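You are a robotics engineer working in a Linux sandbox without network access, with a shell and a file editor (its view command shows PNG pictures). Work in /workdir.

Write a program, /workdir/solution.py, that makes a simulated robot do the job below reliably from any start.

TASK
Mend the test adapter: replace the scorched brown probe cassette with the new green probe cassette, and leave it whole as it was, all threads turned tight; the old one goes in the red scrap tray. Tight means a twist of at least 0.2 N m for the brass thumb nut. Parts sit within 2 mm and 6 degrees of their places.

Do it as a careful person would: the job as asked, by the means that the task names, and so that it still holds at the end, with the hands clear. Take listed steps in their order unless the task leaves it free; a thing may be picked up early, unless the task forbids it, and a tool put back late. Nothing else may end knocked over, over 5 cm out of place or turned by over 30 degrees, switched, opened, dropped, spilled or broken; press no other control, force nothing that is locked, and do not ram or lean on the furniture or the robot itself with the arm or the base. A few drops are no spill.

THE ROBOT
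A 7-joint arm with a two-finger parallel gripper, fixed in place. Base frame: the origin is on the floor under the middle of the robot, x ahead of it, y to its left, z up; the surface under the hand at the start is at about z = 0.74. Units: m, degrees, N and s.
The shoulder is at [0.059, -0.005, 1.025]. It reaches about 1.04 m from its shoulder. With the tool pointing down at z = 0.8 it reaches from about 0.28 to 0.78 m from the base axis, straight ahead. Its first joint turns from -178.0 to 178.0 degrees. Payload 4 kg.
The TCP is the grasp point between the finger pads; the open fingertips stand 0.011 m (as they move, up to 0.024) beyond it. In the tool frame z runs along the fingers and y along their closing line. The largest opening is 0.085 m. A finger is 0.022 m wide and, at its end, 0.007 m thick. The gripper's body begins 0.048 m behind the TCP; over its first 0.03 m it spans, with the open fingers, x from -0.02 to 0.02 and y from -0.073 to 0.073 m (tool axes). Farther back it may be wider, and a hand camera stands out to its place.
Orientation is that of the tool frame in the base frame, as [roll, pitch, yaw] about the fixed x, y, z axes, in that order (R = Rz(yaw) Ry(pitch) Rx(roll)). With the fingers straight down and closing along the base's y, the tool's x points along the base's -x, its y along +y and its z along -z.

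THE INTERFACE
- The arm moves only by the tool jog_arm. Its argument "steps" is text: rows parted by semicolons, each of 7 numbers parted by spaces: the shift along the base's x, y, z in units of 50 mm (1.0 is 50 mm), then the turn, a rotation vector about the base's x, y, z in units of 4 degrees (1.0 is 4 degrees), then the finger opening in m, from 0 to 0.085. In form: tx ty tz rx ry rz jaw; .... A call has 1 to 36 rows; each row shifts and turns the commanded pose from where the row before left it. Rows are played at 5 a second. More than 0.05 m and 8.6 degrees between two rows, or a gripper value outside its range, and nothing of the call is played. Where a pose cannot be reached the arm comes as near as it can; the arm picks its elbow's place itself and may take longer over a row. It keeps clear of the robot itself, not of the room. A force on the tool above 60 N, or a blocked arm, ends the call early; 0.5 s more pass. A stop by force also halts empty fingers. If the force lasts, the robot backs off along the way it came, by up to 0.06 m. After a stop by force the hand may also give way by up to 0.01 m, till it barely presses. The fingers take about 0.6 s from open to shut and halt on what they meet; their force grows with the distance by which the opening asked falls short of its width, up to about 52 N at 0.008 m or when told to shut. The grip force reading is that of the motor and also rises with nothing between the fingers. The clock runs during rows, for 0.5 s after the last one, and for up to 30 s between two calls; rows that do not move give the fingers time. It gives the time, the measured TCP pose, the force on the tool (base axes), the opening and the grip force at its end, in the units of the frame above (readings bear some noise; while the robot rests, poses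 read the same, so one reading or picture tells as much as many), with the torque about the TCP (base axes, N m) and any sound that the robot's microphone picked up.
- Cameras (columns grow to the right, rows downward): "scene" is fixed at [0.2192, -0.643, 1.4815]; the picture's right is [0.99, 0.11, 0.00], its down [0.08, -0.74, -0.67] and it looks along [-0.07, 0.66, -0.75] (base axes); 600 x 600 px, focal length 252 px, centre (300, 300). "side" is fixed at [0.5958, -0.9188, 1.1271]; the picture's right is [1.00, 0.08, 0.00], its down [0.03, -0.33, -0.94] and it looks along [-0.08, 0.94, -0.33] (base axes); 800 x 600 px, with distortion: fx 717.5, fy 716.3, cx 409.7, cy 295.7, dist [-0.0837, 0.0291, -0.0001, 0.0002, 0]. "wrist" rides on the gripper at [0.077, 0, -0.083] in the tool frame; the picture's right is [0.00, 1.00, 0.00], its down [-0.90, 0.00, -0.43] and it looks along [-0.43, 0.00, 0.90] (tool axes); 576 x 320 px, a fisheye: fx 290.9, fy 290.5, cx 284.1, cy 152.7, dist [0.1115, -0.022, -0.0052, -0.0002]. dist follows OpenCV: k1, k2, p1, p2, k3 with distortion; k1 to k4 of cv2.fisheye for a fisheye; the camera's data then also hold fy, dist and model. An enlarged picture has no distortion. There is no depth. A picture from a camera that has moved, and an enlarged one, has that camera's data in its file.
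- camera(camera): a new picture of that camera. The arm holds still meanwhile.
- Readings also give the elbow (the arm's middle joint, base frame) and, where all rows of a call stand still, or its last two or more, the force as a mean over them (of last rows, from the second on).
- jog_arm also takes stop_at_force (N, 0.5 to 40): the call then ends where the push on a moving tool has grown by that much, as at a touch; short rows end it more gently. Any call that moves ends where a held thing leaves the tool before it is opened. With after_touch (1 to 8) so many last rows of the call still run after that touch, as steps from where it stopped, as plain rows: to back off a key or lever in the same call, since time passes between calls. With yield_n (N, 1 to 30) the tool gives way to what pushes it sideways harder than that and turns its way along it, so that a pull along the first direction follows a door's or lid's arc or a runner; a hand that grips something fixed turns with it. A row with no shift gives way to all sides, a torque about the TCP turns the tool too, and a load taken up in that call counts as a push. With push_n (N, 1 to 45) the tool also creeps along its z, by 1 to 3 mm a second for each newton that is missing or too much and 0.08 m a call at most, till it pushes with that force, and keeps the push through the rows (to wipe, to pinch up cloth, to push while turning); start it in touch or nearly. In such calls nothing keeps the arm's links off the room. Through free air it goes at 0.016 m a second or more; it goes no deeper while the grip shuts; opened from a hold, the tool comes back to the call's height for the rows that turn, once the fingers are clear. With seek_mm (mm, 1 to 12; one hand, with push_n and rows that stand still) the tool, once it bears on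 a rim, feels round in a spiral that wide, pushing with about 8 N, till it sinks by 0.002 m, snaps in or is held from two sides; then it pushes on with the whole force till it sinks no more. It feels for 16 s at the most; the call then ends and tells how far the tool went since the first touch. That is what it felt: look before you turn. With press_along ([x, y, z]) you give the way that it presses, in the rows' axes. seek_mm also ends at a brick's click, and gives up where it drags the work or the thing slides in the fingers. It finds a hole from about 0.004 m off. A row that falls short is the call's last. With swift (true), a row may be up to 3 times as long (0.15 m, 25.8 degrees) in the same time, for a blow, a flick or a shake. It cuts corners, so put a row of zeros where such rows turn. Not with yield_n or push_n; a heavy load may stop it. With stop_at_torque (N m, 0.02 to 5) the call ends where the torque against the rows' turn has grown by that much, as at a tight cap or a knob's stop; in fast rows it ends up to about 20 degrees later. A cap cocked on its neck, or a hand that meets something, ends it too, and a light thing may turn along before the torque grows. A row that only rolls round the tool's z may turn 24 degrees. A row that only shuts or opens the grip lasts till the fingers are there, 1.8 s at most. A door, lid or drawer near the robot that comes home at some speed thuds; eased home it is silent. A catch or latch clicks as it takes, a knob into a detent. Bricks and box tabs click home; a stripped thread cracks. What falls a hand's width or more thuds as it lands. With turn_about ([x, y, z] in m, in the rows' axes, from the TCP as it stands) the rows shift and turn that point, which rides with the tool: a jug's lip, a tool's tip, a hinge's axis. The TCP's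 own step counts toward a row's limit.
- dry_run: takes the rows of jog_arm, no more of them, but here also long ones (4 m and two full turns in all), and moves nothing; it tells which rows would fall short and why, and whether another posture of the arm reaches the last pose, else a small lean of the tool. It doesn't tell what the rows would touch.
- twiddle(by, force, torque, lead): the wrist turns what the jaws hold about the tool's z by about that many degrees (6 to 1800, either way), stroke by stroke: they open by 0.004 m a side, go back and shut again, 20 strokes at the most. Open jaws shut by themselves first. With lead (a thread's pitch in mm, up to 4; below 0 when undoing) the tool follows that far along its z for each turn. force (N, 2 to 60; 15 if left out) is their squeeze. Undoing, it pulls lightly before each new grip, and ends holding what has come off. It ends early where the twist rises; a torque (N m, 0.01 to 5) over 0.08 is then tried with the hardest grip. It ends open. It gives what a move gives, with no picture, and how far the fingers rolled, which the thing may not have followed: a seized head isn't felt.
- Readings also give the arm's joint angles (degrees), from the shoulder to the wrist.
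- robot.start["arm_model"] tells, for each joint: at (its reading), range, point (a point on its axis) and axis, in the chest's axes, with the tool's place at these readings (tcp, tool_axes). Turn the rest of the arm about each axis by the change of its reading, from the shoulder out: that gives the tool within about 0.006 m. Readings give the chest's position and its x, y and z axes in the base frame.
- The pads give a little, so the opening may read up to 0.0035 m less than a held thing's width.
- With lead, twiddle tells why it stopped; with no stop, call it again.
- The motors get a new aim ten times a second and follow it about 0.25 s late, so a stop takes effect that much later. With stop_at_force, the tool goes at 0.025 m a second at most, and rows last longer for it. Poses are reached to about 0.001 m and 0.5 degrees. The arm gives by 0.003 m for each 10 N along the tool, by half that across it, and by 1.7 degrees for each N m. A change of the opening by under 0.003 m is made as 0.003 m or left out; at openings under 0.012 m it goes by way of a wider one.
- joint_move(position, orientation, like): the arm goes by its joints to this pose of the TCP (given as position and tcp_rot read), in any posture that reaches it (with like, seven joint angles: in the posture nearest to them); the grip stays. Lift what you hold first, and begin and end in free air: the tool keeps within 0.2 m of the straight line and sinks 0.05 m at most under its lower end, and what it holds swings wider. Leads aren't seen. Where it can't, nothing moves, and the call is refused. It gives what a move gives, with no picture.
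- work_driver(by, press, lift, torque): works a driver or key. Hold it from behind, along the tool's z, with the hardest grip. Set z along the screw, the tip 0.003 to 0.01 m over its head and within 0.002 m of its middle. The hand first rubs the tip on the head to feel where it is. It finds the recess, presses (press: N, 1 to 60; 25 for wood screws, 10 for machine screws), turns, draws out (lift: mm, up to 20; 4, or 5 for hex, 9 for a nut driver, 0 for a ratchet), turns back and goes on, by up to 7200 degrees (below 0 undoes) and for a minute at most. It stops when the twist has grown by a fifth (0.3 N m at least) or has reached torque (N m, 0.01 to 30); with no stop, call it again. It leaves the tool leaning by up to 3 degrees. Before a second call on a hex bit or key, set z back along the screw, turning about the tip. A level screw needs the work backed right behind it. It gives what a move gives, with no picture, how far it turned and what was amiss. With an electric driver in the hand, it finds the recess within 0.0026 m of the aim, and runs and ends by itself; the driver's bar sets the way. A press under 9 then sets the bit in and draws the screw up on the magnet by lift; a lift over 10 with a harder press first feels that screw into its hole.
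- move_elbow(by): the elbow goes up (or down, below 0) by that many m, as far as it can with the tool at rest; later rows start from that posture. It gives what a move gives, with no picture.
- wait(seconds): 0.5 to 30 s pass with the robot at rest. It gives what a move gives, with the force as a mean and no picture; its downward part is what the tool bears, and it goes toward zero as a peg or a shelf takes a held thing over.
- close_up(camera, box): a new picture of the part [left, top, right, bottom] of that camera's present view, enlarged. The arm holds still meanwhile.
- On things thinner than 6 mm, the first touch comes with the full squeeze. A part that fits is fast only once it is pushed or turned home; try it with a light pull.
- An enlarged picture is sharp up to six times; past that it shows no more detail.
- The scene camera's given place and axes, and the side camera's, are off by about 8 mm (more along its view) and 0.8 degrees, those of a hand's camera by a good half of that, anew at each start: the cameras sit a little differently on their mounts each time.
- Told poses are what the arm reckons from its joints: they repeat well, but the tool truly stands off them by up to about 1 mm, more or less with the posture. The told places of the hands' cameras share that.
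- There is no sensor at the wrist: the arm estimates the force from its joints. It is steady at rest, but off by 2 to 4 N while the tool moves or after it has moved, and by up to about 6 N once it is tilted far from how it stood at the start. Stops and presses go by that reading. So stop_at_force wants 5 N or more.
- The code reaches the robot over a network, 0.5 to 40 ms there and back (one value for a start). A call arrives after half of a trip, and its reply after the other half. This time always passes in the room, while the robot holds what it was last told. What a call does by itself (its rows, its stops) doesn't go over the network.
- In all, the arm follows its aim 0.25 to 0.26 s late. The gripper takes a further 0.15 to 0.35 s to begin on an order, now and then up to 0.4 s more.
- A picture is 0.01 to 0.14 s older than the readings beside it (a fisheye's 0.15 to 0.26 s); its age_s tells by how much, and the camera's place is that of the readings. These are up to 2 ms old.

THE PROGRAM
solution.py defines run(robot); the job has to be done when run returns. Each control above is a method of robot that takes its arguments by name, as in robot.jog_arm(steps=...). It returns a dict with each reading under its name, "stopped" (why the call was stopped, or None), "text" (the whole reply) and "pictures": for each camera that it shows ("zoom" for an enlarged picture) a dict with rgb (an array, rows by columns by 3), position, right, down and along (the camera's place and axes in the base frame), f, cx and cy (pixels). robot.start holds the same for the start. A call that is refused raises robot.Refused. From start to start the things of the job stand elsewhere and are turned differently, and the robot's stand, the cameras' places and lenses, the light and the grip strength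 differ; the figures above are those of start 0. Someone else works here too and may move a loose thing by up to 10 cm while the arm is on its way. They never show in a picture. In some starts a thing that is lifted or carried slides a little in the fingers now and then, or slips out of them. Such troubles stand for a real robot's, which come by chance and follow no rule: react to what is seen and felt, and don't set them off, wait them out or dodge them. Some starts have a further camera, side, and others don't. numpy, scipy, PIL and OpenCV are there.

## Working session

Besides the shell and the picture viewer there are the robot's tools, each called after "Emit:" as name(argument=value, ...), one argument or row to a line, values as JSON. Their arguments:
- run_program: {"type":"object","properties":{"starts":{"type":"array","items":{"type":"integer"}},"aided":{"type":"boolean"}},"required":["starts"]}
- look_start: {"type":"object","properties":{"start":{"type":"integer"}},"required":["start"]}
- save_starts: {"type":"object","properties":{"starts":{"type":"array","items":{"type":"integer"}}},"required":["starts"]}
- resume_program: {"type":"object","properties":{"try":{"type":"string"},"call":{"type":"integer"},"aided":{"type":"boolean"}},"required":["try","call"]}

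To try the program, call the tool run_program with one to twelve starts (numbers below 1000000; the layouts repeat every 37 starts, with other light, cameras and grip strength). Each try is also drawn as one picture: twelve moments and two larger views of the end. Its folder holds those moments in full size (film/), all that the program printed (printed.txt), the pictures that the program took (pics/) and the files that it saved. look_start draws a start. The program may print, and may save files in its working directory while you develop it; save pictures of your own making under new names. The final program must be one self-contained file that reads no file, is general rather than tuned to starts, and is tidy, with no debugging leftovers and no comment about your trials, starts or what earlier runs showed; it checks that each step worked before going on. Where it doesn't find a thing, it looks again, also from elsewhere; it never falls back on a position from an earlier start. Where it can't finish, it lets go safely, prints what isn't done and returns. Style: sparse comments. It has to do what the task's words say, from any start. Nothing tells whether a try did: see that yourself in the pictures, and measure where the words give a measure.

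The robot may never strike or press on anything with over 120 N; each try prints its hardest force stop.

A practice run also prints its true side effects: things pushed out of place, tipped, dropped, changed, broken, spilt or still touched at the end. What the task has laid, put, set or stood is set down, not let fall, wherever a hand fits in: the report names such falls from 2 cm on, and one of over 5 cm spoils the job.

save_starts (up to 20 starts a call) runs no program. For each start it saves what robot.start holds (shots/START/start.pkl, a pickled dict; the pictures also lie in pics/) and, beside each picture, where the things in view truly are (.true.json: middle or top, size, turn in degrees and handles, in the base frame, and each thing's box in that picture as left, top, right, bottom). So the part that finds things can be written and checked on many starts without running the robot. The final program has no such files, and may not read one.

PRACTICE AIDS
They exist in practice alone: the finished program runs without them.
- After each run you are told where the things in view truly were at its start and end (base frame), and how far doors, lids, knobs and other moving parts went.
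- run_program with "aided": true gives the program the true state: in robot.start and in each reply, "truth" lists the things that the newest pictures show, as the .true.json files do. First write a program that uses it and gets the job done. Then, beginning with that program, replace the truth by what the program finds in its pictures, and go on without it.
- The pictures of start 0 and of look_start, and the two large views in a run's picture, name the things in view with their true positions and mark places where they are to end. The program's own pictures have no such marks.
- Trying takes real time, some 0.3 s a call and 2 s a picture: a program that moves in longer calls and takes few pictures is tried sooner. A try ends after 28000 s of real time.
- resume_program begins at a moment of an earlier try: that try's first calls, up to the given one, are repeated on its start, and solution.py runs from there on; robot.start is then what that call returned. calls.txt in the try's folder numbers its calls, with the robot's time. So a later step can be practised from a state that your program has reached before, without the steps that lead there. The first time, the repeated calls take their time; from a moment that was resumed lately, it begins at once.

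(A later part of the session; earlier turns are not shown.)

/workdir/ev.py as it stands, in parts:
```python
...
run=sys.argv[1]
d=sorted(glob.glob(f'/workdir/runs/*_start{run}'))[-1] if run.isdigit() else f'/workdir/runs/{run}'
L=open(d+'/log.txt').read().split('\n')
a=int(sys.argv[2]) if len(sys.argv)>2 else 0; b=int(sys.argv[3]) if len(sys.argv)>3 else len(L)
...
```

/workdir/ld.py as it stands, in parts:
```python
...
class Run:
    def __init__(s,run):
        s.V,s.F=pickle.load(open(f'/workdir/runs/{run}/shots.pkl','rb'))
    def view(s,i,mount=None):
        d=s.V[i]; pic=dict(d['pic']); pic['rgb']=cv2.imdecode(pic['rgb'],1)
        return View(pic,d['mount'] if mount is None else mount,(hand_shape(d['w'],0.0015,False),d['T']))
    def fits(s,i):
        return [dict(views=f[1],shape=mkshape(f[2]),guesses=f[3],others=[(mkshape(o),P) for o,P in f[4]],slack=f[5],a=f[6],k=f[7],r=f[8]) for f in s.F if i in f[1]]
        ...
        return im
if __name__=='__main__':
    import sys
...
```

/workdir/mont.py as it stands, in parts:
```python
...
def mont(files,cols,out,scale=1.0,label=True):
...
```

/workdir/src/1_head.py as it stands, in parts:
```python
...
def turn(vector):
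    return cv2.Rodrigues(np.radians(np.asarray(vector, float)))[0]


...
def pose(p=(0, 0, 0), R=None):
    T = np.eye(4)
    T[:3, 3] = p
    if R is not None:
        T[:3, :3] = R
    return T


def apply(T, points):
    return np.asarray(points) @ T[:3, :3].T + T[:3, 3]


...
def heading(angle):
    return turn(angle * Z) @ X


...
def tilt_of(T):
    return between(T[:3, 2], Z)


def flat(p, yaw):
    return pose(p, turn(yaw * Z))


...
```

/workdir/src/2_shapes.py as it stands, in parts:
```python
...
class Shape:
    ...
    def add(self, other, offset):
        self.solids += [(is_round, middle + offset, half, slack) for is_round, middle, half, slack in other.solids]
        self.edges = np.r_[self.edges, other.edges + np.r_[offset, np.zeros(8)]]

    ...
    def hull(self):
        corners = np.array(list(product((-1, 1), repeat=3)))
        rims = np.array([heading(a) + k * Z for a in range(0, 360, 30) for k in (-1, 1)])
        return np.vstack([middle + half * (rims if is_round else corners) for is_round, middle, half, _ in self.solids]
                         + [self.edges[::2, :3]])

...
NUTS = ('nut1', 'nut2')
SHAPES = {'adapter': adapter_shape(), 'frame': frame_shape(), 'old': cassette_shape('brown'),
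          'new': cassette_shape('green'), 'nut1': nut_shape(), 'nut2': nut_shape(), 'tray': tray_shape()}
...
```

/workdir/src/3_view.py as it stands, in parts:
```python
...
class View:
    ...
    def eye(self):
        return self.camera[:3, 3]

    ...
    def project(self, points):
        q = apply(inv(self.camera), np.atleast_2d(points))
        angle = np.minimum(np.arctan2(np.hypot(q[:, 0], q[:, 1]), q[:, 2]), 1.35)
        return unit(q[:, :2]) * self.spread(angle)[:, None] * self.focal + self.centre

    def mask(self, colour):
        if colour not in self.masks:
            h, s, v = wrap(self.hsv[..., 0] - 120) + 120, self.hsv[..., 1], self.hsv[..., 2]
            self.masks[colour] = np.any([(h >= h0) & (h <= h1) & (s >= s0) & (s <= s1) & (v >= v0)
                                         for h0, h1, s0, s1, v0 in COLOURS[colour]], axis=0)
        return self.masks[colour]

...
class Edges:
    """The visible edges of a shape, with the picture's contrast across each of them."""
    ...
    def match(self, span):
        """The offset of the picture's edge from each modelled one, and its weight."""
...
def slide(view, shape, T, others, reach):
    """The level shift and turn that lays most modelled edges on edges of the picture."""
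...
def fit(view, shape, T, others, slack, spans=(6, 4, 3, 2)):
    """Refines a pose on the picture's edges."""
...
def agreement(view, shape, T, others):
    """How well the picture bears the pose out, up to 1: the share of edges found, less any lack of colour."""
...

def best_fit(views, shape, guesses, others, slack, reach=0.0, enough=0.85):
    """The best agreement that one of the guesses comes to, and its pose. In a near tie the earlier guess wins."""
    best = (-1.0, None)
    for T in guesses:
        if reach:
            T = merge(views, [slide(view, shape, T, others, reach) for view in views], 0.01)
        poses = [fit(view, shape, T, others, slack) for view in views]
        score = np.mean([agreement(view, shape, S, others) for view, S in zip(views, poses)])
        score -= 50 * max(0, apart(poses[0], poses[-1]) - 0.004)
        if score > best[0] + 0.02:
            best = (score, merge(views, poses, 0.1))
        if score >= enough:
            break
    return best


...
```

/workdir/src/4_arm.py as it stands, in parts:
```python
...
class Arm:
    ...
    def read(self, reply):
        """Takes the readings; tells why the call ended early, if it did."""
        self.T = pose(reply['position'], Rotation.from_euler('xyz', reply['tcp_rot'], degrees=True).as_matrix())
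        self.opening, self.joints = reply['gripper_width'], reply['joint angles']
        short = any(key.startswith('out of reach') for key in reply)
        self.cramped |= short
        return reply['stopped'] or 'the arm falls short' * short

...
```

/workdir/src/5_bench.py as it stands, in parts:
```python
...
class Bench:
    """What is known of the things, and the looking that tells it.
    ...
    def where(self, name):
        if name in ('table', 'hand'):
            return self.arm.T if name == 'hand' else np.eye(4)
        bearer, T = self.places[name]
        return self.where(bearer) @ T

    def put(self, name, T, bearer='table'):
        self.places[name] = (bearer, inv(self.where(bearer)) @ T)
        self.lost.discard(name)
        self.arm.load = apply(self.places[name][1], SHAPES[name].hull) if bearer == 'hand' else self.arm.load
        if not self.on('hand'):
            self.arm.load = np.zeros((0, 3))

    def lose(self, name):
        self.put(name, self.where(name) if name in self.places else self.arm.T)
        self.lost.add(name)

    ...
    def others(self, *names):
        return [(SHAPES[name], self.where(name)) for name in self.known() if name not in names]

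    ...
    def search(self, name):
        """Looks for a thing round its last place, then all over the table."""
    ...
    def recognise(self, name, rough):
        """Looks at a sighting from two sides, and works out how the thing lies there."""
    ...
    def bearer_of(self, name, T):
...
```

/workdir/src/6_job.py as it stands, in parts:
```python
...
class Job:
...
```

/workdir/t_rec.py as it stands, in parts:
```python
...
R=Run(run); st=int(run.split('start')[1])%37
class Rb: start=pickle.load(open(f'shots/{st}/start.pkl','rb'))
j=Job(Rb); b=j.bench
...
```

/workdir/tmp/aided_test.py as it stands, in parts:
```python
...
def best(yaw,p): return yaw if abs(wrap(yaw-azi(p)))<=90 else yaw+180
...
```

View /workdir/tmp/a.png

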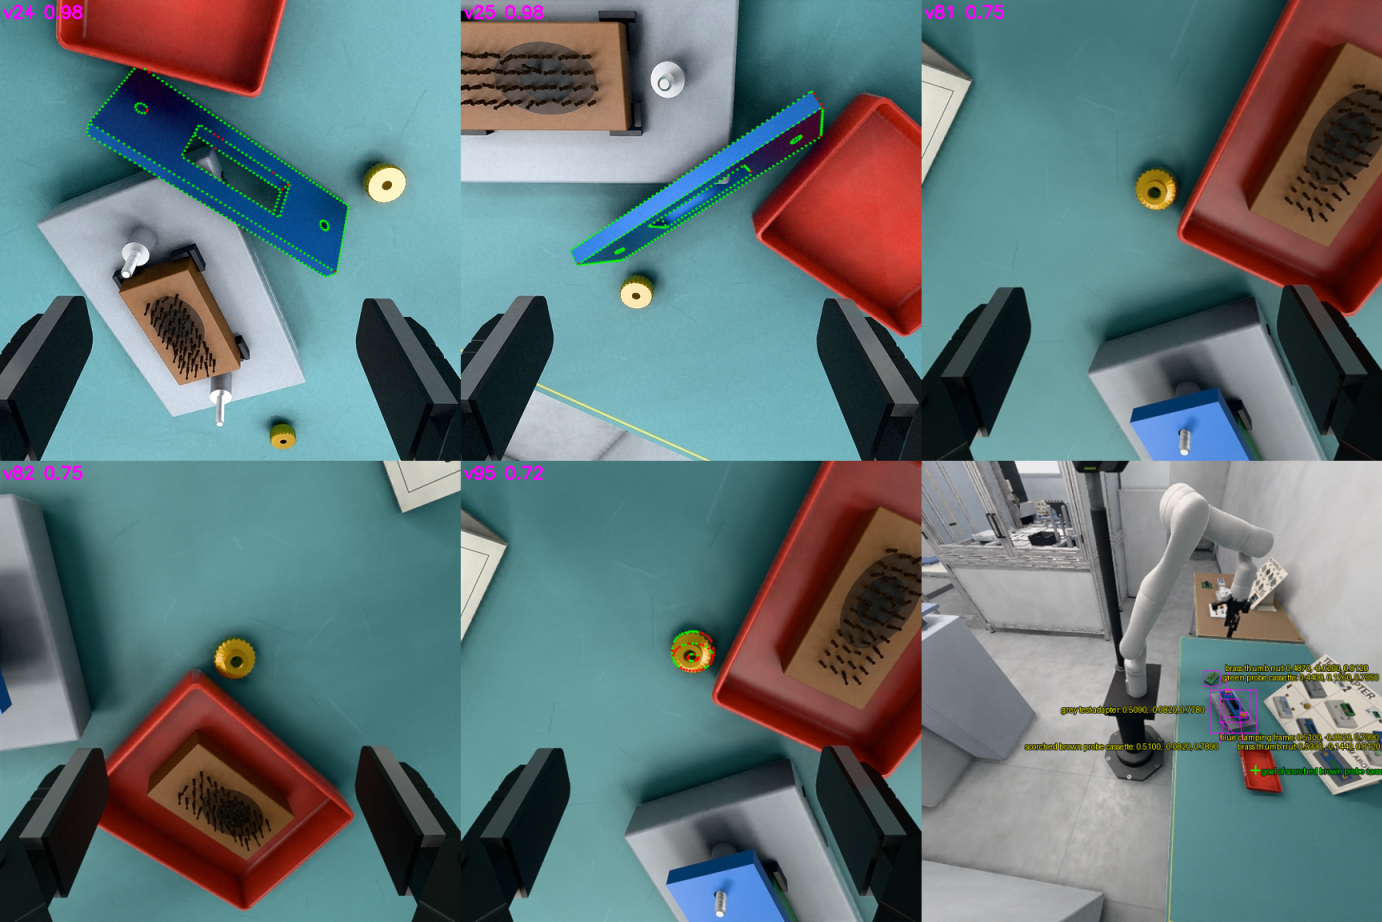

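View /workdir/runs/016_start7/film.png

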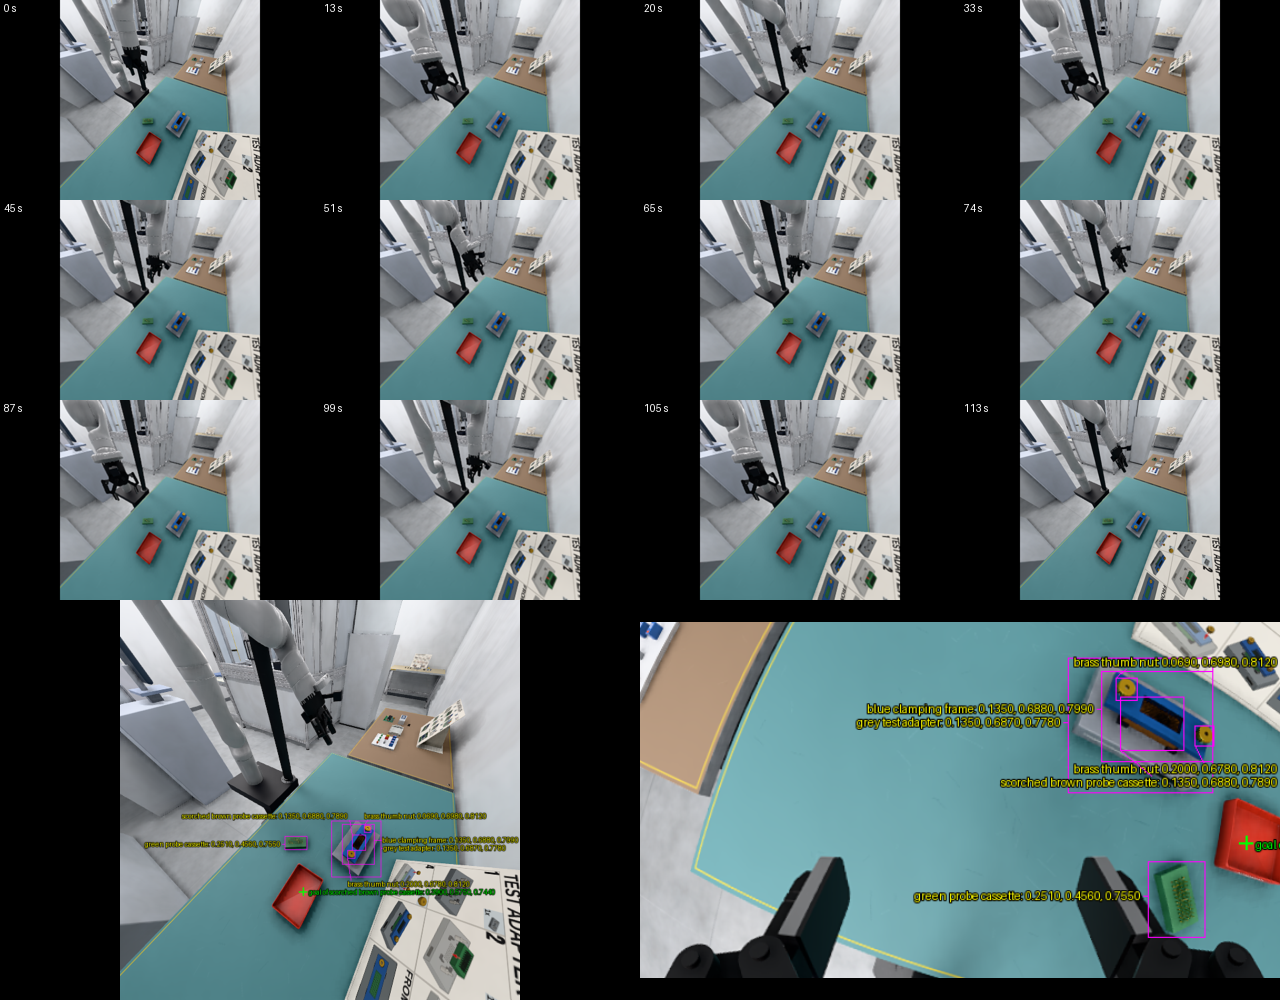

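```bash
cd /workdir && cat > crop.py <<'EOF'
"""python3 crop.py half_m cols run:view[:n] ...  crops round the last fit of each view; -view = no overlay"""
import sys
from ld import *
half=float(sys.argv[1]); ims=[]; cache={}
for a in sys.argv[3:]:
    run,v,*k=a.split(':'); run=sorted(glob.glob(f'runs/*_start{run}'))[-1][5:] if run.isdigit() else run
    R=cache.get(run) or cache.setdefault(run,Run(run)); i=abs(int(v)); view=R.view(i)
    f=[f for f in R.fits(i) if f['r'][1] is not None][int(k[0]) if k else -1]
    c=apply(f['r'][1],f['shape'].size[2]/2*Z); uv=view.project(c)[0]; r=int(view.focal[0]*half/np.linalg.norm(c-view.eye))
    s=150/r; M=np.array([[s,0,150-s*uv[0]],[0,s,150-s*uv[1]]])
    im=cv2.warpAffine(view.picture['rgb'][:,:,::-1].copy(),M,(300,300),flags=cv2.INTER_CUBIC)
    if not v.startswith('-'):
        e=Edges(view,f['shape'],f['r'][1],f['others'],2)
        if e.count:
            o,w=e.match(2)
            for p,oo,ww in zip(e.uv,o,w): cv2.circle(im,tuple(np.round((M@np.r_[p,1])*16).astype(int)),24,(0,255,0) if abs(oo)<1.3 and ww>0.2 else (0,0,255),-1,cv2.LINE_AA,4)
    cv2.putText(im,f"{a} {f['r'][0]:.2f}",(4,18),0,0.55,(255,0,255),2); ims.append(im)
mont(ims,int(sys.argv[2]),'tmp/a.png',1,label=False)
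EOF
for s in 3 4 6 10 15; do echo == $s; python3 ev.py $s | awk '/put_on nut1/{f=1} f' | grep -v "> put_on\|choose NoWay" | cut -c1-190 | head -16; done
```

```text
== 3
833 DROP nut1 
859 rec nut1 True [v86 v87] brass score 0.82 <0.4970 0.0462 0.7388 y-0.6 t4.7> TRUTH [([0.497, 0.045, 0.748], 24.0, 0), ([0.491, 0.109, 0.748], 91.0, 0)]
907 > release nut1 <0.6605 0.0550 0.8100 y44.5 t0.0> adapter
914 > tighten nut1
996 DROP nut2 
1023 rec nut2 True [v103 v104] brass score 0.70 <0.4869 0.0944 0.7377 y1.6 t24.3> TRUTH [([0.659, 0.055, 0.812], -19.0, 0), ([0.485, 0.09, 0.748], -113.0, 180)]
1083 > release nut2 <0.5675 -0.0381 0.8100 y44.4 t0.0> adapter
1091 ! release Trouble('the thumb nut is not where it should be')  | [v110] brass score 0.29 <0.5669 -0.0379 0.8102 y44.3 t0.0> d [-0.0, 0.0, 0.2]
1116 rec nut2 True [v113 v114] brass score 0.68 <0.5685 -0.0416 0.8068 y1.3 t17.8> TRUTH [([0.659, 0.055, 0.812], -19.0, 0), ([0.571, -0.04, 0.819], 148.0, 138)]
1147 > park nut2
1153 > park nut2
1157 > let_go
1185 rec nut2 True [v120 v121] brass score 0.67 <0.5682 -0.0408 0.8059 y1.2 t16.6> TRUTH [([0.659, 0.055, 0.812], -19.0, 0), ([0.571, -0.04, 0.818], 145.0, 134)]
1218 > park nut2
1224 > park nut2
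1228 > let_go
== 4
762 DROP nut1 
789 rec nut1 True [v85 v86] brass score 0.73 <0.4831 0.0732 0.7372 y2.0 t12.9> TRUTH [([0.486, 0.074, 0.748], 143.0, 180), ([0.522, -0.155, 0.753], 114.0, 90)]
804 ! shut_on Trouble('the thumb nut is not between the fingers')  | [v88] brass score 0.47 <0.4884 0.0735 0.7373 y-178.0 t13.0> d [3.8, 0.1, 0.1]
837 rec nut1 True [v91 v92] brass score 0.71 <0.4859 0.0686 0.7378 y1.9 t25.6> TRUTH [([0.486, 0.074, 0.748], 143.0, 180), ([0.522, -0.155, 0.753], 114.0, 90)]
891 > release nut1 <0.6562 -0.0091 0.8100 y112.6 t0.0> adapter
900 ! release Trouble('the thumb nut is not where it should be')  | [v98] brass score -0.28 <0.6563 -0.0093 0.8038 y112.6 t0.0> d [-0.0, -0.0, -6.2]
925 rec nut1 True [v101 v102] brass score 0.89 <0.5282 -0.1525 0.7515 y-67.3 t-89.2> TRUTH [([0.814, -0.016, 0.751], -28.0, 56), ([0.522, -0.155, 0.753], 114.0, 90)]
933 ! approach Trouble('the thumb nut is not where it should be')  | [v103] brass score 0.41 <0.5298 -0.1525 0.7515 y113.0 t-89.5> d [1.7, -0.1, 0.0]
959 rec nut1 True [v106 v107] brass score 0.95 <0.8200 -0.0134 0.7475 y-18.3 t58.8> TRUTH [([0.814, -0.016, 0.751], -28.0, 56), ([0.522, -0.155, 0.753], 114.0, 90)]
993 > park nut1
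1013 > release nut1 <0.6399 0.1300 0.7400 y-167.4 t0.0> table
1069 > release nut1 <0.6559 -0.0090 0.8100 y112.5 t0.0> adapter
1076 > tighten nut1
1137 ! approach Trouble('the thumb nut is not where it should be')  | [v123] brass score -0.40 <0.5324 -0.1396 0.7400 y164.9 t0.0> d [-9.0, -9.2, -0.0]
1162 rec nut2 True [v126 v127] brass score 0.84 <0.5285 -0.1527 0.7516 y179.2 t-88.9> TRUTH [([0.656, -0.009, 0.812], -88.0, 0), ([0.522, -0.155, 0.753], 114.0, 90)]
1170 ! approach Trouble('the thumb nut is not where it should be')  | [v128] brass score 0.38 <0.5297 -0.1526 0.7518 y157.7 t-89.5> d [1.2, 0.1, 0.2]
== 6
704 ! put_on Trouble('stopped in row 6: the held thing left the tool; the commanded 
727 rec nut1 True [v78 v79] brass score 0.79 <0.4609 0.3566 0.7411 y1.8 t5.5> TRUTH [([0.461, 0.355, 0.748], -55.0, 0), ([0.662, 0.069, 0.748], 125.0, 0)]
777 > release nut1 <0.5338 0.3101 0.8100 y133.3 t0.0> adapter
784 > tighten nut1
866 DROP nut2 
892 rec nut2 True [v95 v96] brass score 0.72 <0.4366 0.2642 0.7447 y62.7 t-87.4> TRUTH [([0.535, 0.308, 0.812], -113.0, 0), ([0.448, 0.258, 0.748], -171.0, 180)]
901 ! approach Trouble('the thumb nut is not where it should be')  | [v97] brass score 0.50 <0.4406 0.2671 0.7445 y-117.3 t-87.3> d [4.0, 2.9, -0.2]
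926 rec nut2 True [v100 v101] brass score 0.70 <0.4439 0.2631 0.7382 y2.2 t24.7> TRUTH [([0.535, 0.308, 0.812], -113.0, 0), ([0.448, 0.258, 0.748], -171.0, 180)]
943 ! shut_on Trouble('the thumb nut is not between the fingers')  | [v103] brass score 0.48 <0.4395 0.2559 0.7382 y-177.8 t24.8> d [-5.5, -5.4, 0.0]
971 rec nut2 True [v106 v107] brass score 0.72 <0.4367 0.2643 0.7449 y61.8 t-87.5> TRUTH [([0.535, 0.308, 0.812], -113.0, 0), ([0.448, 0.258, 0.748], -171.0, 180)]
1005 > park nut2
1046 > release nut2 <0.3639 0.3553 0.7525 y75.0 t90.0> table
1087 > park nut2
1112 > release nut2 <0.3799 0.3300 0.7400 y-134.1 t0.0> table
1172 > release nut2 <0.6247 0.2152 0.8100 y133.4 t0.0> adapter
1181 ! release Trouble('the thumb nut is not where it should be')  | [v126] brass score -0.44 <0.6253 0.2155 0.8111 y133.5 t0.0> d [-0.0, -0.0, 1.1]
== 10
649 > dislodge nut1
662 > dislodge nut1
675 > dislodge nut1
688 > dislodge nut1
701 > dislodge nut1
714 > dislodge nut1
== 15
737 > release nut1 <0.5029 -0.0618 0.8100 y104.4 t0.0> adapter
745 > tighten nut1
753 ! approach Trouble('the thumb nut is not where it should be')  | [v82] brass score 0.49 <0.5032 -0.0621 0.8041 y104.4 t0.0> d [0.0, 0.0, -0.8]
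779 rec nut1 True [v85 v86] brass score 0.67 <0.4982 -0.0581 0.8077 y9.6 t40.9> TRUTH [([0.505, -0.063, 0.819], 104.0, 157), ([0.606, -0.17, 0.748], -29.0, 0)]
787 ! approach Trouble('the thumb nut is not where it should be')  | [v87] brass score 0.48 <0.4978 -0.0585 0.8077 y-170.3 t40.9> d [-0.4, -0.4, 0.0]
813 rec nut1 True [v90 v91] brass score 0.65 <0.5025 -0.0589 0.8063 y7.6 t22.0> TRUTH [([0.505, -0.063, 0.819], 104.0, 157), ([0.606, -0.17, 0.748], -29.0, 0)]
822 ! approach Trouble('the thumb nut is not where it should be')  | [v92] brass score 0.45 <0.5021 -0.0590 0.8064 y-172.5 t22.1> d [-0.4, -0.1, 0.1]
848 rec nut1 True [v95 v96] brass score 0.68 <0.5002 -0.0581 0.8071 y3.2 t30.8> TRUTH [([0.505, -0.063, 0.819], 104.0, 157), ([0.606, -0.17, 0.748], -29.0, 0)]
874 DROP nut1 
899 rec nut1 False [v102 v103] brass score -0.00 <0.6284 -0.1450 0.8065 y0.4 t85.4> TRUTH [([0.48, -0.02, 0.753], -174.0, 90), ([0.606, -0.17, 0.748], -29.0, 0)]
910 rec nut1 True [v104 v105] brass score 0.66 <0.4784 -0.0147 0.7453 y1.5 t50.6> TRUTH [([0.48, -0.02, 0.753], -174.0, 90), ([0.606, -0.17, 0.748], -29.0, 0)]
916 > dislodge nut1
929 > dislodge nut1
```

```bash
cd /workdir && python3 crop.py 0.018 5 3:-103 3:-104 4:-85 4:-86 6:-95 4:-101 4:-102 4:-103 4:-106 4:-107 36:-17 36:-81 15:-104 15:-105 3:-86
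```

```text
(no output)
```

View /workdir/tmp/a.png

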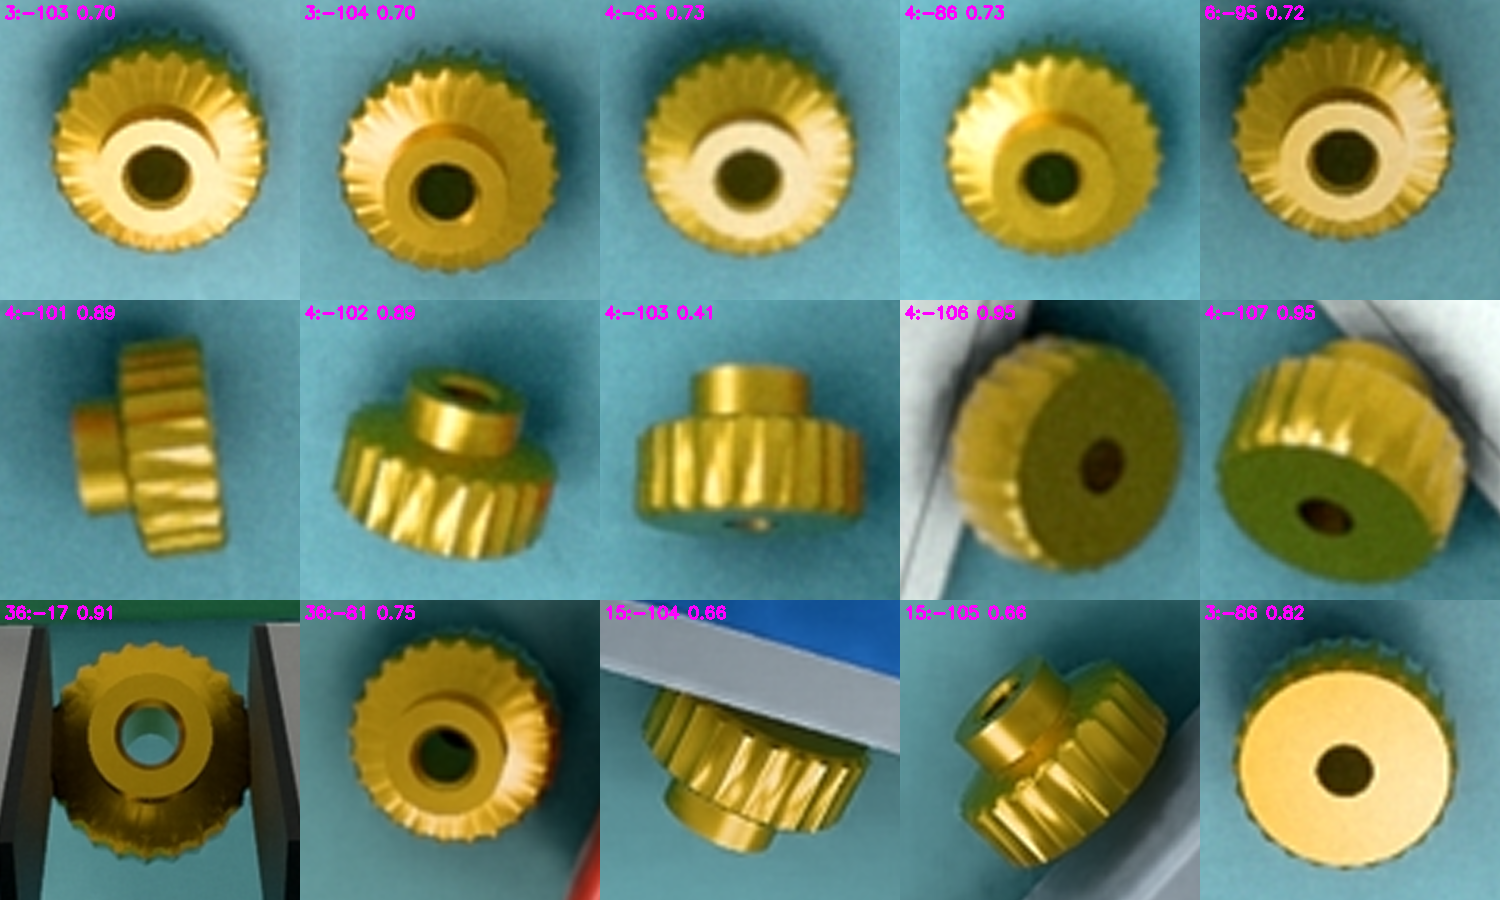

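```bash
cd /workdir && cat > reg.py <<'EOF'
"""offline regression of recognise: python3 reg.py collect runs... | python3 reg.py test [filter] [-v]"""
import sys,re,os,time
from ld import *
from multiprocessing import Pool
DB='tmp/recs.pkl'
def collect(runs):
    db=pickle.load(open(DB,'rb')) if os.path.exists(DB) else {}
    for d in runs:
        run=os.path.basename(d)
        if not os.path.exists(d+'/shots.pkl'): continue
        R=Run(run); txt=open(d+'/log.txt').read(); seen=set()
        for m in re.finditer(r'> recognise (\w+) <(\S+) (\S+) (\S+) y(\S+) [^\n]*\n(?:(?!recognise)[\s\S])*?fit \[v(\d+) v(\d+)\]',txt):
            name=m[1]; p=np.array([float(m[k]) for k in (2,3,4)]); a,c=int(m[6]),int(m[7])
            tr=R.V[c]['truth'].get('nut' if name in NUTS else name,[])
            tr=[t for t in tr if np.linalg.norm(np.array(t[0])[:2]-p[:2])<0.06]
            t=min(tr,key=lambda t:np.linalg.norm(np.array(t[0])[:2]-p[:2])) if tr else None
            key=(name[:3],str(t))
            if key in seen: continue
            seen.add(key)
            db[f'{run}:{a}']=dict(run=run,name=name,rough=flat(p,float(m[5])),V=[R.V[a],R.V[c]],ids=(a,c),truth=t)
    pickle.dump(db,open(DB,'wb')); print(len(db))
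def setup(s):
    st=int(s['run'].split('start')[1])%37
    class Rb: start=pickle.load(open(f'shots/{st}/start.pkl','rb'))
    j=Job(Rb); b=j.bench; th=s['V'][0]['things']; b.places={}
    for n in ['adapter','tray']+[n for n in th if n not in('adapter','tray')]:
        if n in th: b.put(n,th[n],b.bearer_of(n,th[n]))
    b.top[:]=True; b.places[s['name']]=('table',np.eye(4)); b.lose(s['name'])
    R=Run.__new__(Run); R.V=s['V']; vs=[R.view(0),R.view(1)]; it=iter(vs*5)
    b.view_of=lambda *a,**k: next(it)
    return j,b,vs
def one(item):
    key,s=item; j,b,vs=setup(s); t0=time.time(); name=s['name']
    g=Bench.recognise.__globals__; bf=g['best_fit']; sc=[]
    def bf2(*a,**k): r=bf(*a,**k); sc.append(r[0]); return r
    g['best_fit']=bf2
    ok=b.recognise(name,s['rough']); g['best_fit']=bf
    t=s['truth']; sc=max(sc,default=-9)
    if t is None: return (not ok),f"{key} {name} nothing there: {ok} {sc:.2f}"
    if not ok: return False,f"{key} {name} MISSED {sc:.2f} truth {t}"
    P=b.where(name); h=SHAPES[name].hull[:,2]; c=apply(P,(h.max()+h.min())/2*Z); e=(c-t[0])*1e3
    tilt=tilt_of(P); dt=tilt-t[2]
    if name=='frame': dt=min(dt,180-tilt-t[2],key=abs)
    good=np.abs(e[:2]).max()<4.5 and abs(e[2])<3 and abs(dt)<8
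    return good,f"{key} {name} {sc:.2f} err {e.round(1).tolist()} tilt {tilt:.0f}/{t[2]} z {t[0][2]} {b.places[name][0]} {time.time()-t0:.1f}s"
if __name__=='__main__':
    if sys.argv[1]=='collect': collect(sys.argv[2:])
    else:
        db=pickle.load(open(DB,'rb')); f=sys.argv[2] if len(sys.argv)>2 else ''
        items=[(k,s) for k,s in db.items() if re.search(f,k+' '+s['name'])]
        with Pool(2) as p: out=p.map(one,items,1)
        for g,l in out:
            if not g or '-v' in sys.argv: print('ok ' if g else 'BAD',l.replace('_start','_'))
        print(sum(g for g,_ in out),'of',len(out))
EOF
export OMP_NUM_THREADS=1 OPENBLAS_NUM_THREADS=1; python3 reg.py collect runs/014_* runs/015_* runs/016_* && time python3 reg.py test . -v | cut -c1-120
```

```text
90
ok  014_1:17 nut2 0.77 err [0.9, 1.6, 0.1] tilt 0/0 z 0.815 adapter 2.9s
ok  014_1:26 nut2 0.83 err [0.6, 1.1, -0.0] tilt 0/0 z 0.748 table 1.5s
ok  014_1:32 frame 0.89 err [0.1, 0.8, -0.5] tilt 0/0 z 0.799 adapter 1.5s
ok  014_1:68 nut1 0.78 err [0.6, 0.5, -0.7] tilt 0/0 z 0.816 adapter 1.8s
ok  014_1:84 nut1 0.80 err [0.6, 0.7, -0.6] tilt 0/0 z 0.813 adapter 1.6s
ok  014_1:100 nut2 0.79 err [1.1, 1.2, 0.5] tilt 0/0 z 0.812 adapter 2.3s
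ok  014_1:109 nut2 0.79 err [0.6, 0.7, -0.8] tilt 0/0 z 0.812 adapter 2.7s
ok  014_1:115 nut1 0.79 err [0.7, 0.7, 0.2] tilt 0/0 z 0.812 adapter 2.6s
ok  014_23:23 frame 0.90 err [0.8, 0.6, 0.3] tilt 0/0 z 0.799 adapter 1.5s
ok  014_23:33 tray 0.97 err [0.6, 0.5, 0.0] tilt 0/0 z 0.755 table 0.3s
ok  014_23:96 tray 0.98 err [0.7, 0.7, 0.0] tilt 0/0 z 0.755 table 0.3s
ok  014_23:248 old 0.95 err [-0.1, 1.1, 0.5] tilt 0/0 z 0.755 table 1.3s
ok  014_32:27 frame 0.96 err [-1.1, 0.3, -0.0] tilt 0/180 z 0.745 table 1.4s
ok  014_32:32 tray 0.97 err [-1.2, 1.0, 0.0] tilt 0/0 z 0.755 table 0.3s
ok  014_32:184 old 0.99 err [-1.1, 0.1, 0.5] tilt 0/0 z 0.755 table 1.4s
ok  015_2:62 nut2 0.79 err [-0.1, -1.3, 0.2] tilt 0/0 z 0.818 adapter 1.3s
BAD 015_23:36 new 0.99 err [-0.1, 1.3, -10.1] tilt 180/0 z 0.755 table 1.5s
ok  015_23:43 new 1.00 err [0.6, 0.3, 0.5] tilt 0/0 z 0.755 table 1.5s
ok  015_9:49 frame 0.93 err [-0.8, 0.1, -0.5] tilt 49/49 z 0.764 table 1.5s
ok  015_9:56 frame nothing there: False -1.00
BAD 016_10:13 nut1 0.60 err [-2.1, -3.1, -10.4] tilt 66/90 z 0.756 table 2.9s
ok  016_10:35 old 0.99 err [-0.6, 0.9, 0.5] tilt 0/0 z 0.755 table 1.4s
ok  016_10:48 new 0.99 err [-0.6, 1.2, 0.5] tilt 0/0 z 0.755 table 1.5s
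ok  016_10:61 frame 0.94 err [-0.7, 1.0, 0.0] tilt 0/0 z 0.745 table 1.6s
BAD 016_12:31 old 0.99 err [0.3, 0.4, 11.4] tilt 0/180 z 0.755 table 1.5s
BAD 016_12:41 old 0.94 err [-0.1, 1.2, 11.9] tilt 0/180 z 0.755 table 1.7s
ok  016_12:45 tray 0.98 err [-0.1, 0.8, 0.0] tilt 0/0 z 0.755 table 0.4s
BAD 016_12:66 old 0.99 err [-0.2, 1.3, 12.1] tilt 0/180 z 0.755 table 1.5s
BAD 016_12:88 old 0.99 err [0.3, 1.4, 12.0] tilt 0/180 z 0.755 table 1.5s
BAD 016_12:113 old 1.00 err [0.2, 0.7, 12.1] tilt 0/180 z 0.755 table 1.6s
BAD 016_12:130 old 0.94 err [-0.3, 0.8, 12.1] tilt 0/180 z 0.755 table 1.3s
BAD 016_15:13 nut1 0.68 err [-0.3, -0.5, -3.1] tilt 23/180 z 0.748 table 3.1s
ok  016_15:21 nut2 0.90 err [-1.0, 0.2, 0.2] tilt 46/45 z 0.75 table 1.2s
ok  016_15:28 frame 0.98 err [-0.2, 0.6, -0.4] tilt 23/24 z 0.775 table 1.8s
ok  016_15:33 frame 0.85 err [0.2, 0.0, -0.9] tilt 13/13 z 0.765 table 1.4s
ok  016_15:42 frame 0.98 err [-0.3, 0.7, 0.0] tilt 0/0 z 0.745 table 1.7s
ok  016_15:55 new 0.97 err [-0.4, 0.5, -0.3] tilt 7/7 z 0.795 table 1.6s
ok  016_15:68 frame 0.99 err [-1.0, 0.8, -0.4] tilt 22/22 z 0.766 table 2.3s
BAD 016_15:85 nut1 0.67 err [-1.3, 0.5, -6.3] tilt 13/157 z 0.819 table 2.8s
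BAD 016_15:102 nut1 MISSED -0.00 truth ([0.606, -0.17, 0.748], -29.0, 0)
BAD 016_15:104 nut1 0.67 err [1.7, -4.6, -0.9] tilt 22/90 z 0.753 table 3.0s
ok  016_23:24 frame 0.98 err [0.7, 0.7, 0.9] tilt 56/56 z 0.765 table 1.5s
ok  016_3:15 nut1 0.75 err [1.0, 0.6, 0.0] tilt 0/0 z 0.748 table 3.5s
ok  016_3:28 frame 0.96 err [1.5, -0.0, -0.3] tilt 47/47 z 0.763 table 1.7s
ok  016_3:32 frame 0.97 err [1.4, -0.0, -0.4] tilt 36/35 z 0.76 table 1.5s
ok  016_3:45 old 0.99 err [1.1, -0.1, 0.5] tilt 0/0 z 0.755 table 1.3s
ok  016_3:50 old 0.99 err [1.3, 0.2, 0.5] tilt 0/0 z 0.755 table 1.3s
ok  016_3:69 frame 0.93 err [1.1, -0.6, 0.0] tilt 0/0 z 0.745 table 1.4s
ok  016_3:73 frame 0.93 err [1.8, 0.0, 0.0] tilt 0/0 z 0.745 table 1.5s
ok  016_3:86 nut1 0.82 err [1.0, 0.5, 0.0] tilt 0/0 z 0.748 table 2.0s
BAD 016_3:103 nut2 0.70 err [1.9, 1.1, -3.0] tilt 24/180 z 0.748 table 4.4s
BAD 016_3:113 nut2 0.67 err [-1.3, 0.5, -4.6] tilt 18/138 z 0.819 table 2.9s
BAD 016_3:120 nut2 0.65 err [-1.1, 0.7, -4.4] tilt 17/134 z 0.818 table 2.7s
BAD 016_3:127 nut2 0.65 err [-0.9, 0.5, -4.2] tilt 20/134 z 0.818 table 3.1s
BAD 016_36:13 nut1 0.73 err [-1.2, 2.5, 4.4] tilt 180/180 z 0.748 table 2.6s
ok  016_36:34 frame 0.94 err [-0.1, 1.2, 0.0] tilt 0/0 z 0.745 table 1.4s
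ok  016_36:42 old 0.98 err [-0.0, 1.5, 0.2] tilt 5/5 z 0.788 table 1.3s
ok  016_36:55 new 0.94 err [0.0, 1.1, 0.5] tilt 0/0 z 0.755 table 1.4s
ok  016_36:68 frame 0.95 err [0.4, 0.6, 0.8] tilt 3/4 z 0.778 table 1.4s
BAD 016_36:81 nut1 0.74 err [-1.2, 3.1, 5.6] tilt 180/180 z 0.748 table 2.7s
BAD 016_36:88 nut1 0.74 err [0.1, -0.2, -3.6] tilt 34/180 z 0.748 table 2.6s
BAD 016_36:95 nut1 0.69 err [-0.8, 2.2, 4.6] tilt 180/180 z 0.748 table 2.8s
BAD 016_36:99 nut1 0.72 err [-0.3, -0.6, -5.6] tilt 35/180 z 0.748 table 2.7s
ok  016_4:26 frame 0.97 err [-0.2, -1.0, -0.5] tilt 25/25 z 0.781 table 1.5s
ok  016_4:40 old 0.87 err [-1.2, -1.2, -1.1] tilt 3/0 z 0.755 table 1.4s
ok  016_4:53 new 0.96 err [-0.5, -0.1, 0.5] tilt 0/0 z 0.755 table 1.4s
ok  016_4:59 new 0.97 err [-0.3, -0.5, 0.5] tilt 0/0 z 0.755 table 1.3s
ok  016_4:72 frame 0.92 err [0.1, -0.5, 0.0] tilt 0/0 z 0.745 table 1.4s
BAD 016_4:85 nut1 0.73 err [-0.5, 0.8, -3.3] tilt 23/180 z 0.748 table 2.7s
ok  016_4:101 nut1 0.88 err [-1.2, -0.7, -1.4] tilt 89/90 z 0.753 table 1.2s
BAD 016_4:106 nut1 nothing there: True 0.95
BAD 016_4:131 nut2 MISSED 0.00 truth ([0.656, -0.009, 0.812], -88.0, 0)
ok  016_6:26 frame 0.96 err [-1.3, 0.3, 0.2] tilt 0/2 z 0.777 table 1.4s
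ok  016_6:39 old 0.99 err [-2.2, 0.1, 0.5] tilt 0/0 z 0.755 table 1.3s
ok  016_6:46 old 0.99 err [-1.4, 0.3, 0.5] tilt 0/0 z 0.755 table 1.3s
ok  016_6:65 frame 0.89 err [-1.9, -0.2, -0.0] tilt 0/0 z 0.745 table 1.5s
ok  016_6:78 nut1 0.79 err [-1.5, -0.6, 0.0] tilt 0/0 z 0.748 table 2.8s
BAD 016_6:95 nut2 0.72 err [-2.2, 1.3, -0.0] tilt 0/180 z 0.748 table 2.8s
BAD 016_6:129 nut2 0.61 err [-2.9, 2.8, -4.0] tilt 0/90 z 0.752 table 2.8s
BAD 016_8:15 nut1 MISSED 0.00 truth ([0.574, -0.003, 0.812], -58.0, 0)
ok  016_8:17 nut1 nothing there: False 0.00
ok  016_8:34 nut2 0.77 err [0.6, 0.2, -0.0] tilt 0/0 z 0.748 table 2.7s
ok  016_8:41 frame 0.91 err [0.3, 0.5, 0.0] tilt 0/0 z 0.745 table 1.4s
ok  016_8:49 old 1.00 err [0.8, 0.8, 0.5] tilt 0/0 z 0.755 table 1.3s
ok  016_8:62 new 0.97 err [0.7, 0.9, -0.4] tilt 9/11 z 0.794 table 1.4s
ok  016_8:74 frame 0.93 err [0.8, 0.3, -0.0] tilt 0/0 z 0.745 table 1.4s
ok  016_8:78 frame 0.97 err [0.3, -0.0, -0.0] tilt 0/0 z 0.745 table 1.5s
ok  016_8:82 frame 0.91 err [0.7, 0.5, 0.0] tilt 0/0 z 0.745 table 1.5s
ok  016_8:88 frame 0.93 err [0.7, 0.4, 0.1] tilt 3/0 z 0.745 table 1.5s
ok  016_8:92 frame 0.94 err [0.3, 0.8, 0.4] tilt 2/0 z 0.745 table 1.4s
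63 of 90
real	1m20.927s
user	2m38.711s
sys	0m0.907s
```

```bash
cd /workdir && python3 - <<'EOF'
from reg import *
db=pickle.load(open(DB,'rb'))
def crop(view,c,half,n=250,fn=None):
    uv=view.project(c)[0]; r=view.focal[0]*half/np.linalg.norm(c-view.eye); s=n/2/r; M=np.array([[s,0,n/2-s*uv[0]],[0,s,n/2-s*uv[1]]])
    im=view.picture['rgb'][:,:,::-1].copy() if fn is None else fn(view)
    return cv2.warpAffine(im,M,(n,n),flags=cv2.INTER_CUBIC)
ims=[]
for k,half in [('016_start12:31',.06),('016_start10:48',.06),('016_start10:13',.03),('016_start6:129',.03),('016_start15:85',.03),('016_start3:113',.03)]:
    s=db[k]; j,b,vs=setup(s)
    for v in vs: ims.append(crop(v,np.array(s['truth'][0]),half))
    for v in vs[:1]: ims.append(crop(v,np.array(s['truth'][0]),half,fn=lambda v:np.repeat(v.mask(SHAPES[s['name']].colour)[:,:,None],3,2).astype(np.uint8)*255))
mont(ims,6,'tmp/a.png',1,label=False)
EOF
```

```text
(no output)
```

View /workdir/tmp/a.png

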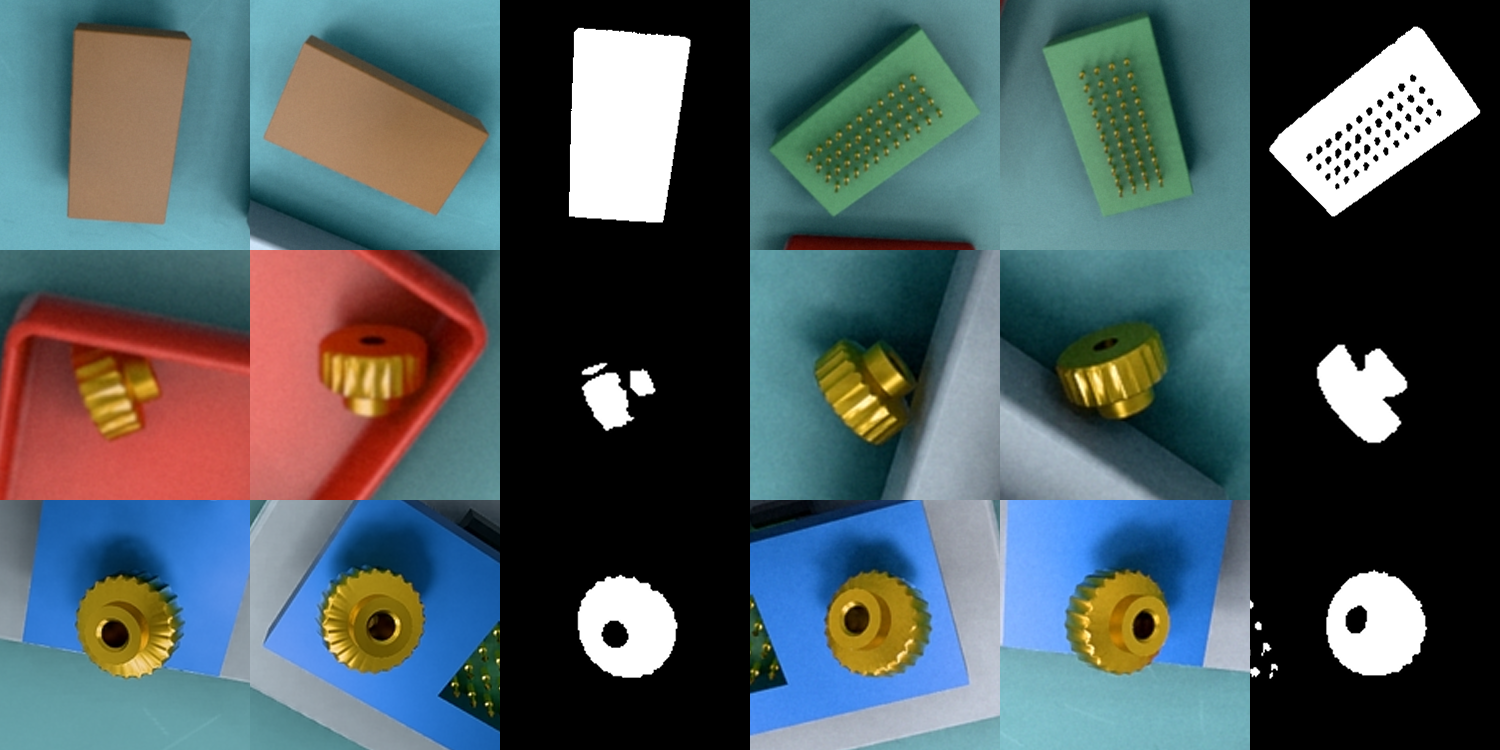

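```bash
cd /workdir && cat > t_nut.py <<'EOF'
from reg import *
db=pickle.load(open(DB,'rb'))
def crop(view,c,half,n=300,pose_=None,others=()):
    uv=view.project(c)[0]; r=view.focal[0]*half/np.linalg.norm(c-view.eye); s=n/2/r; M=np.array([[s,0,n/2-s*uv[0]],[0,s,n/2-s*uv[1]]])
    im=cv2.warpAffine(view.picture['rgb'][:,:,::-1].copy(),M,(n,n),flags=cv2.INTER_CUBIC)
    if pose_ is not None:
        e=Edges(view,SHAPES['nut1'],pose_,others,2)
        if e.count:
            o,w=e.match(2)
            for p,oo,ww,nn in zip(e.uv,o,w,e.normal):
                cv2.circle(im,tuple(np.round((M@np.r_[p,1])*16).astype(int)),24,(0,255,0) if abs(oo)<1.3 and ww>0.2 else (0,0,255),-1,cv2.LINE_AA,4)
        cv2.putText(im,'%.2f'%agreement(view,SHAPES['nut1'],pose_,others),(4,18),0,0.6,(255,0,255),2)
    return im
def true_fit(s,vs,b):
    sh=SHAPES['nut1']; c,_,tilt=s['truth']; ot=b.others(s['name']); best=(-9,None)
    for a in range(0,360,15) if tilt%180 else (0,):
        T=pose(c,turn(tilt*heading(a)))@pose(-0.008*Z)
        Ps=[fit(v,sh,slide(v,sh,T,ot,0.004),ot,np.array([.001,.001,.001,2,2,2])) for v in vs]
        sc=np.mean([agreement(v,sh,P,ot) for v,P in zip(vs,Ps)])
        if sc>best[0]: best=(sc,Ps)
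    return best[1]
if __name__=='__main__':
    ims=[]
    for k in ['016_start3:103','016_start36:81','016_start4:85','016_start10:13','016_start6:129','016_start15:104','016_start3:15','016_start4:101','016_start3:113']:
        s=db[k]; j,b,vs=setup(s); Ps=true_fit(s,vs,b)
        for v,P in zip(vs,Ps): ims.append(crop(v,apply(P,0.008*Z),0.018,260,P,b.others(s['name'])))
    mont(ims,6,'tmp/a.png',1,label=False)
EOF
python3 t_nut.py
```

```text
(no output)
```

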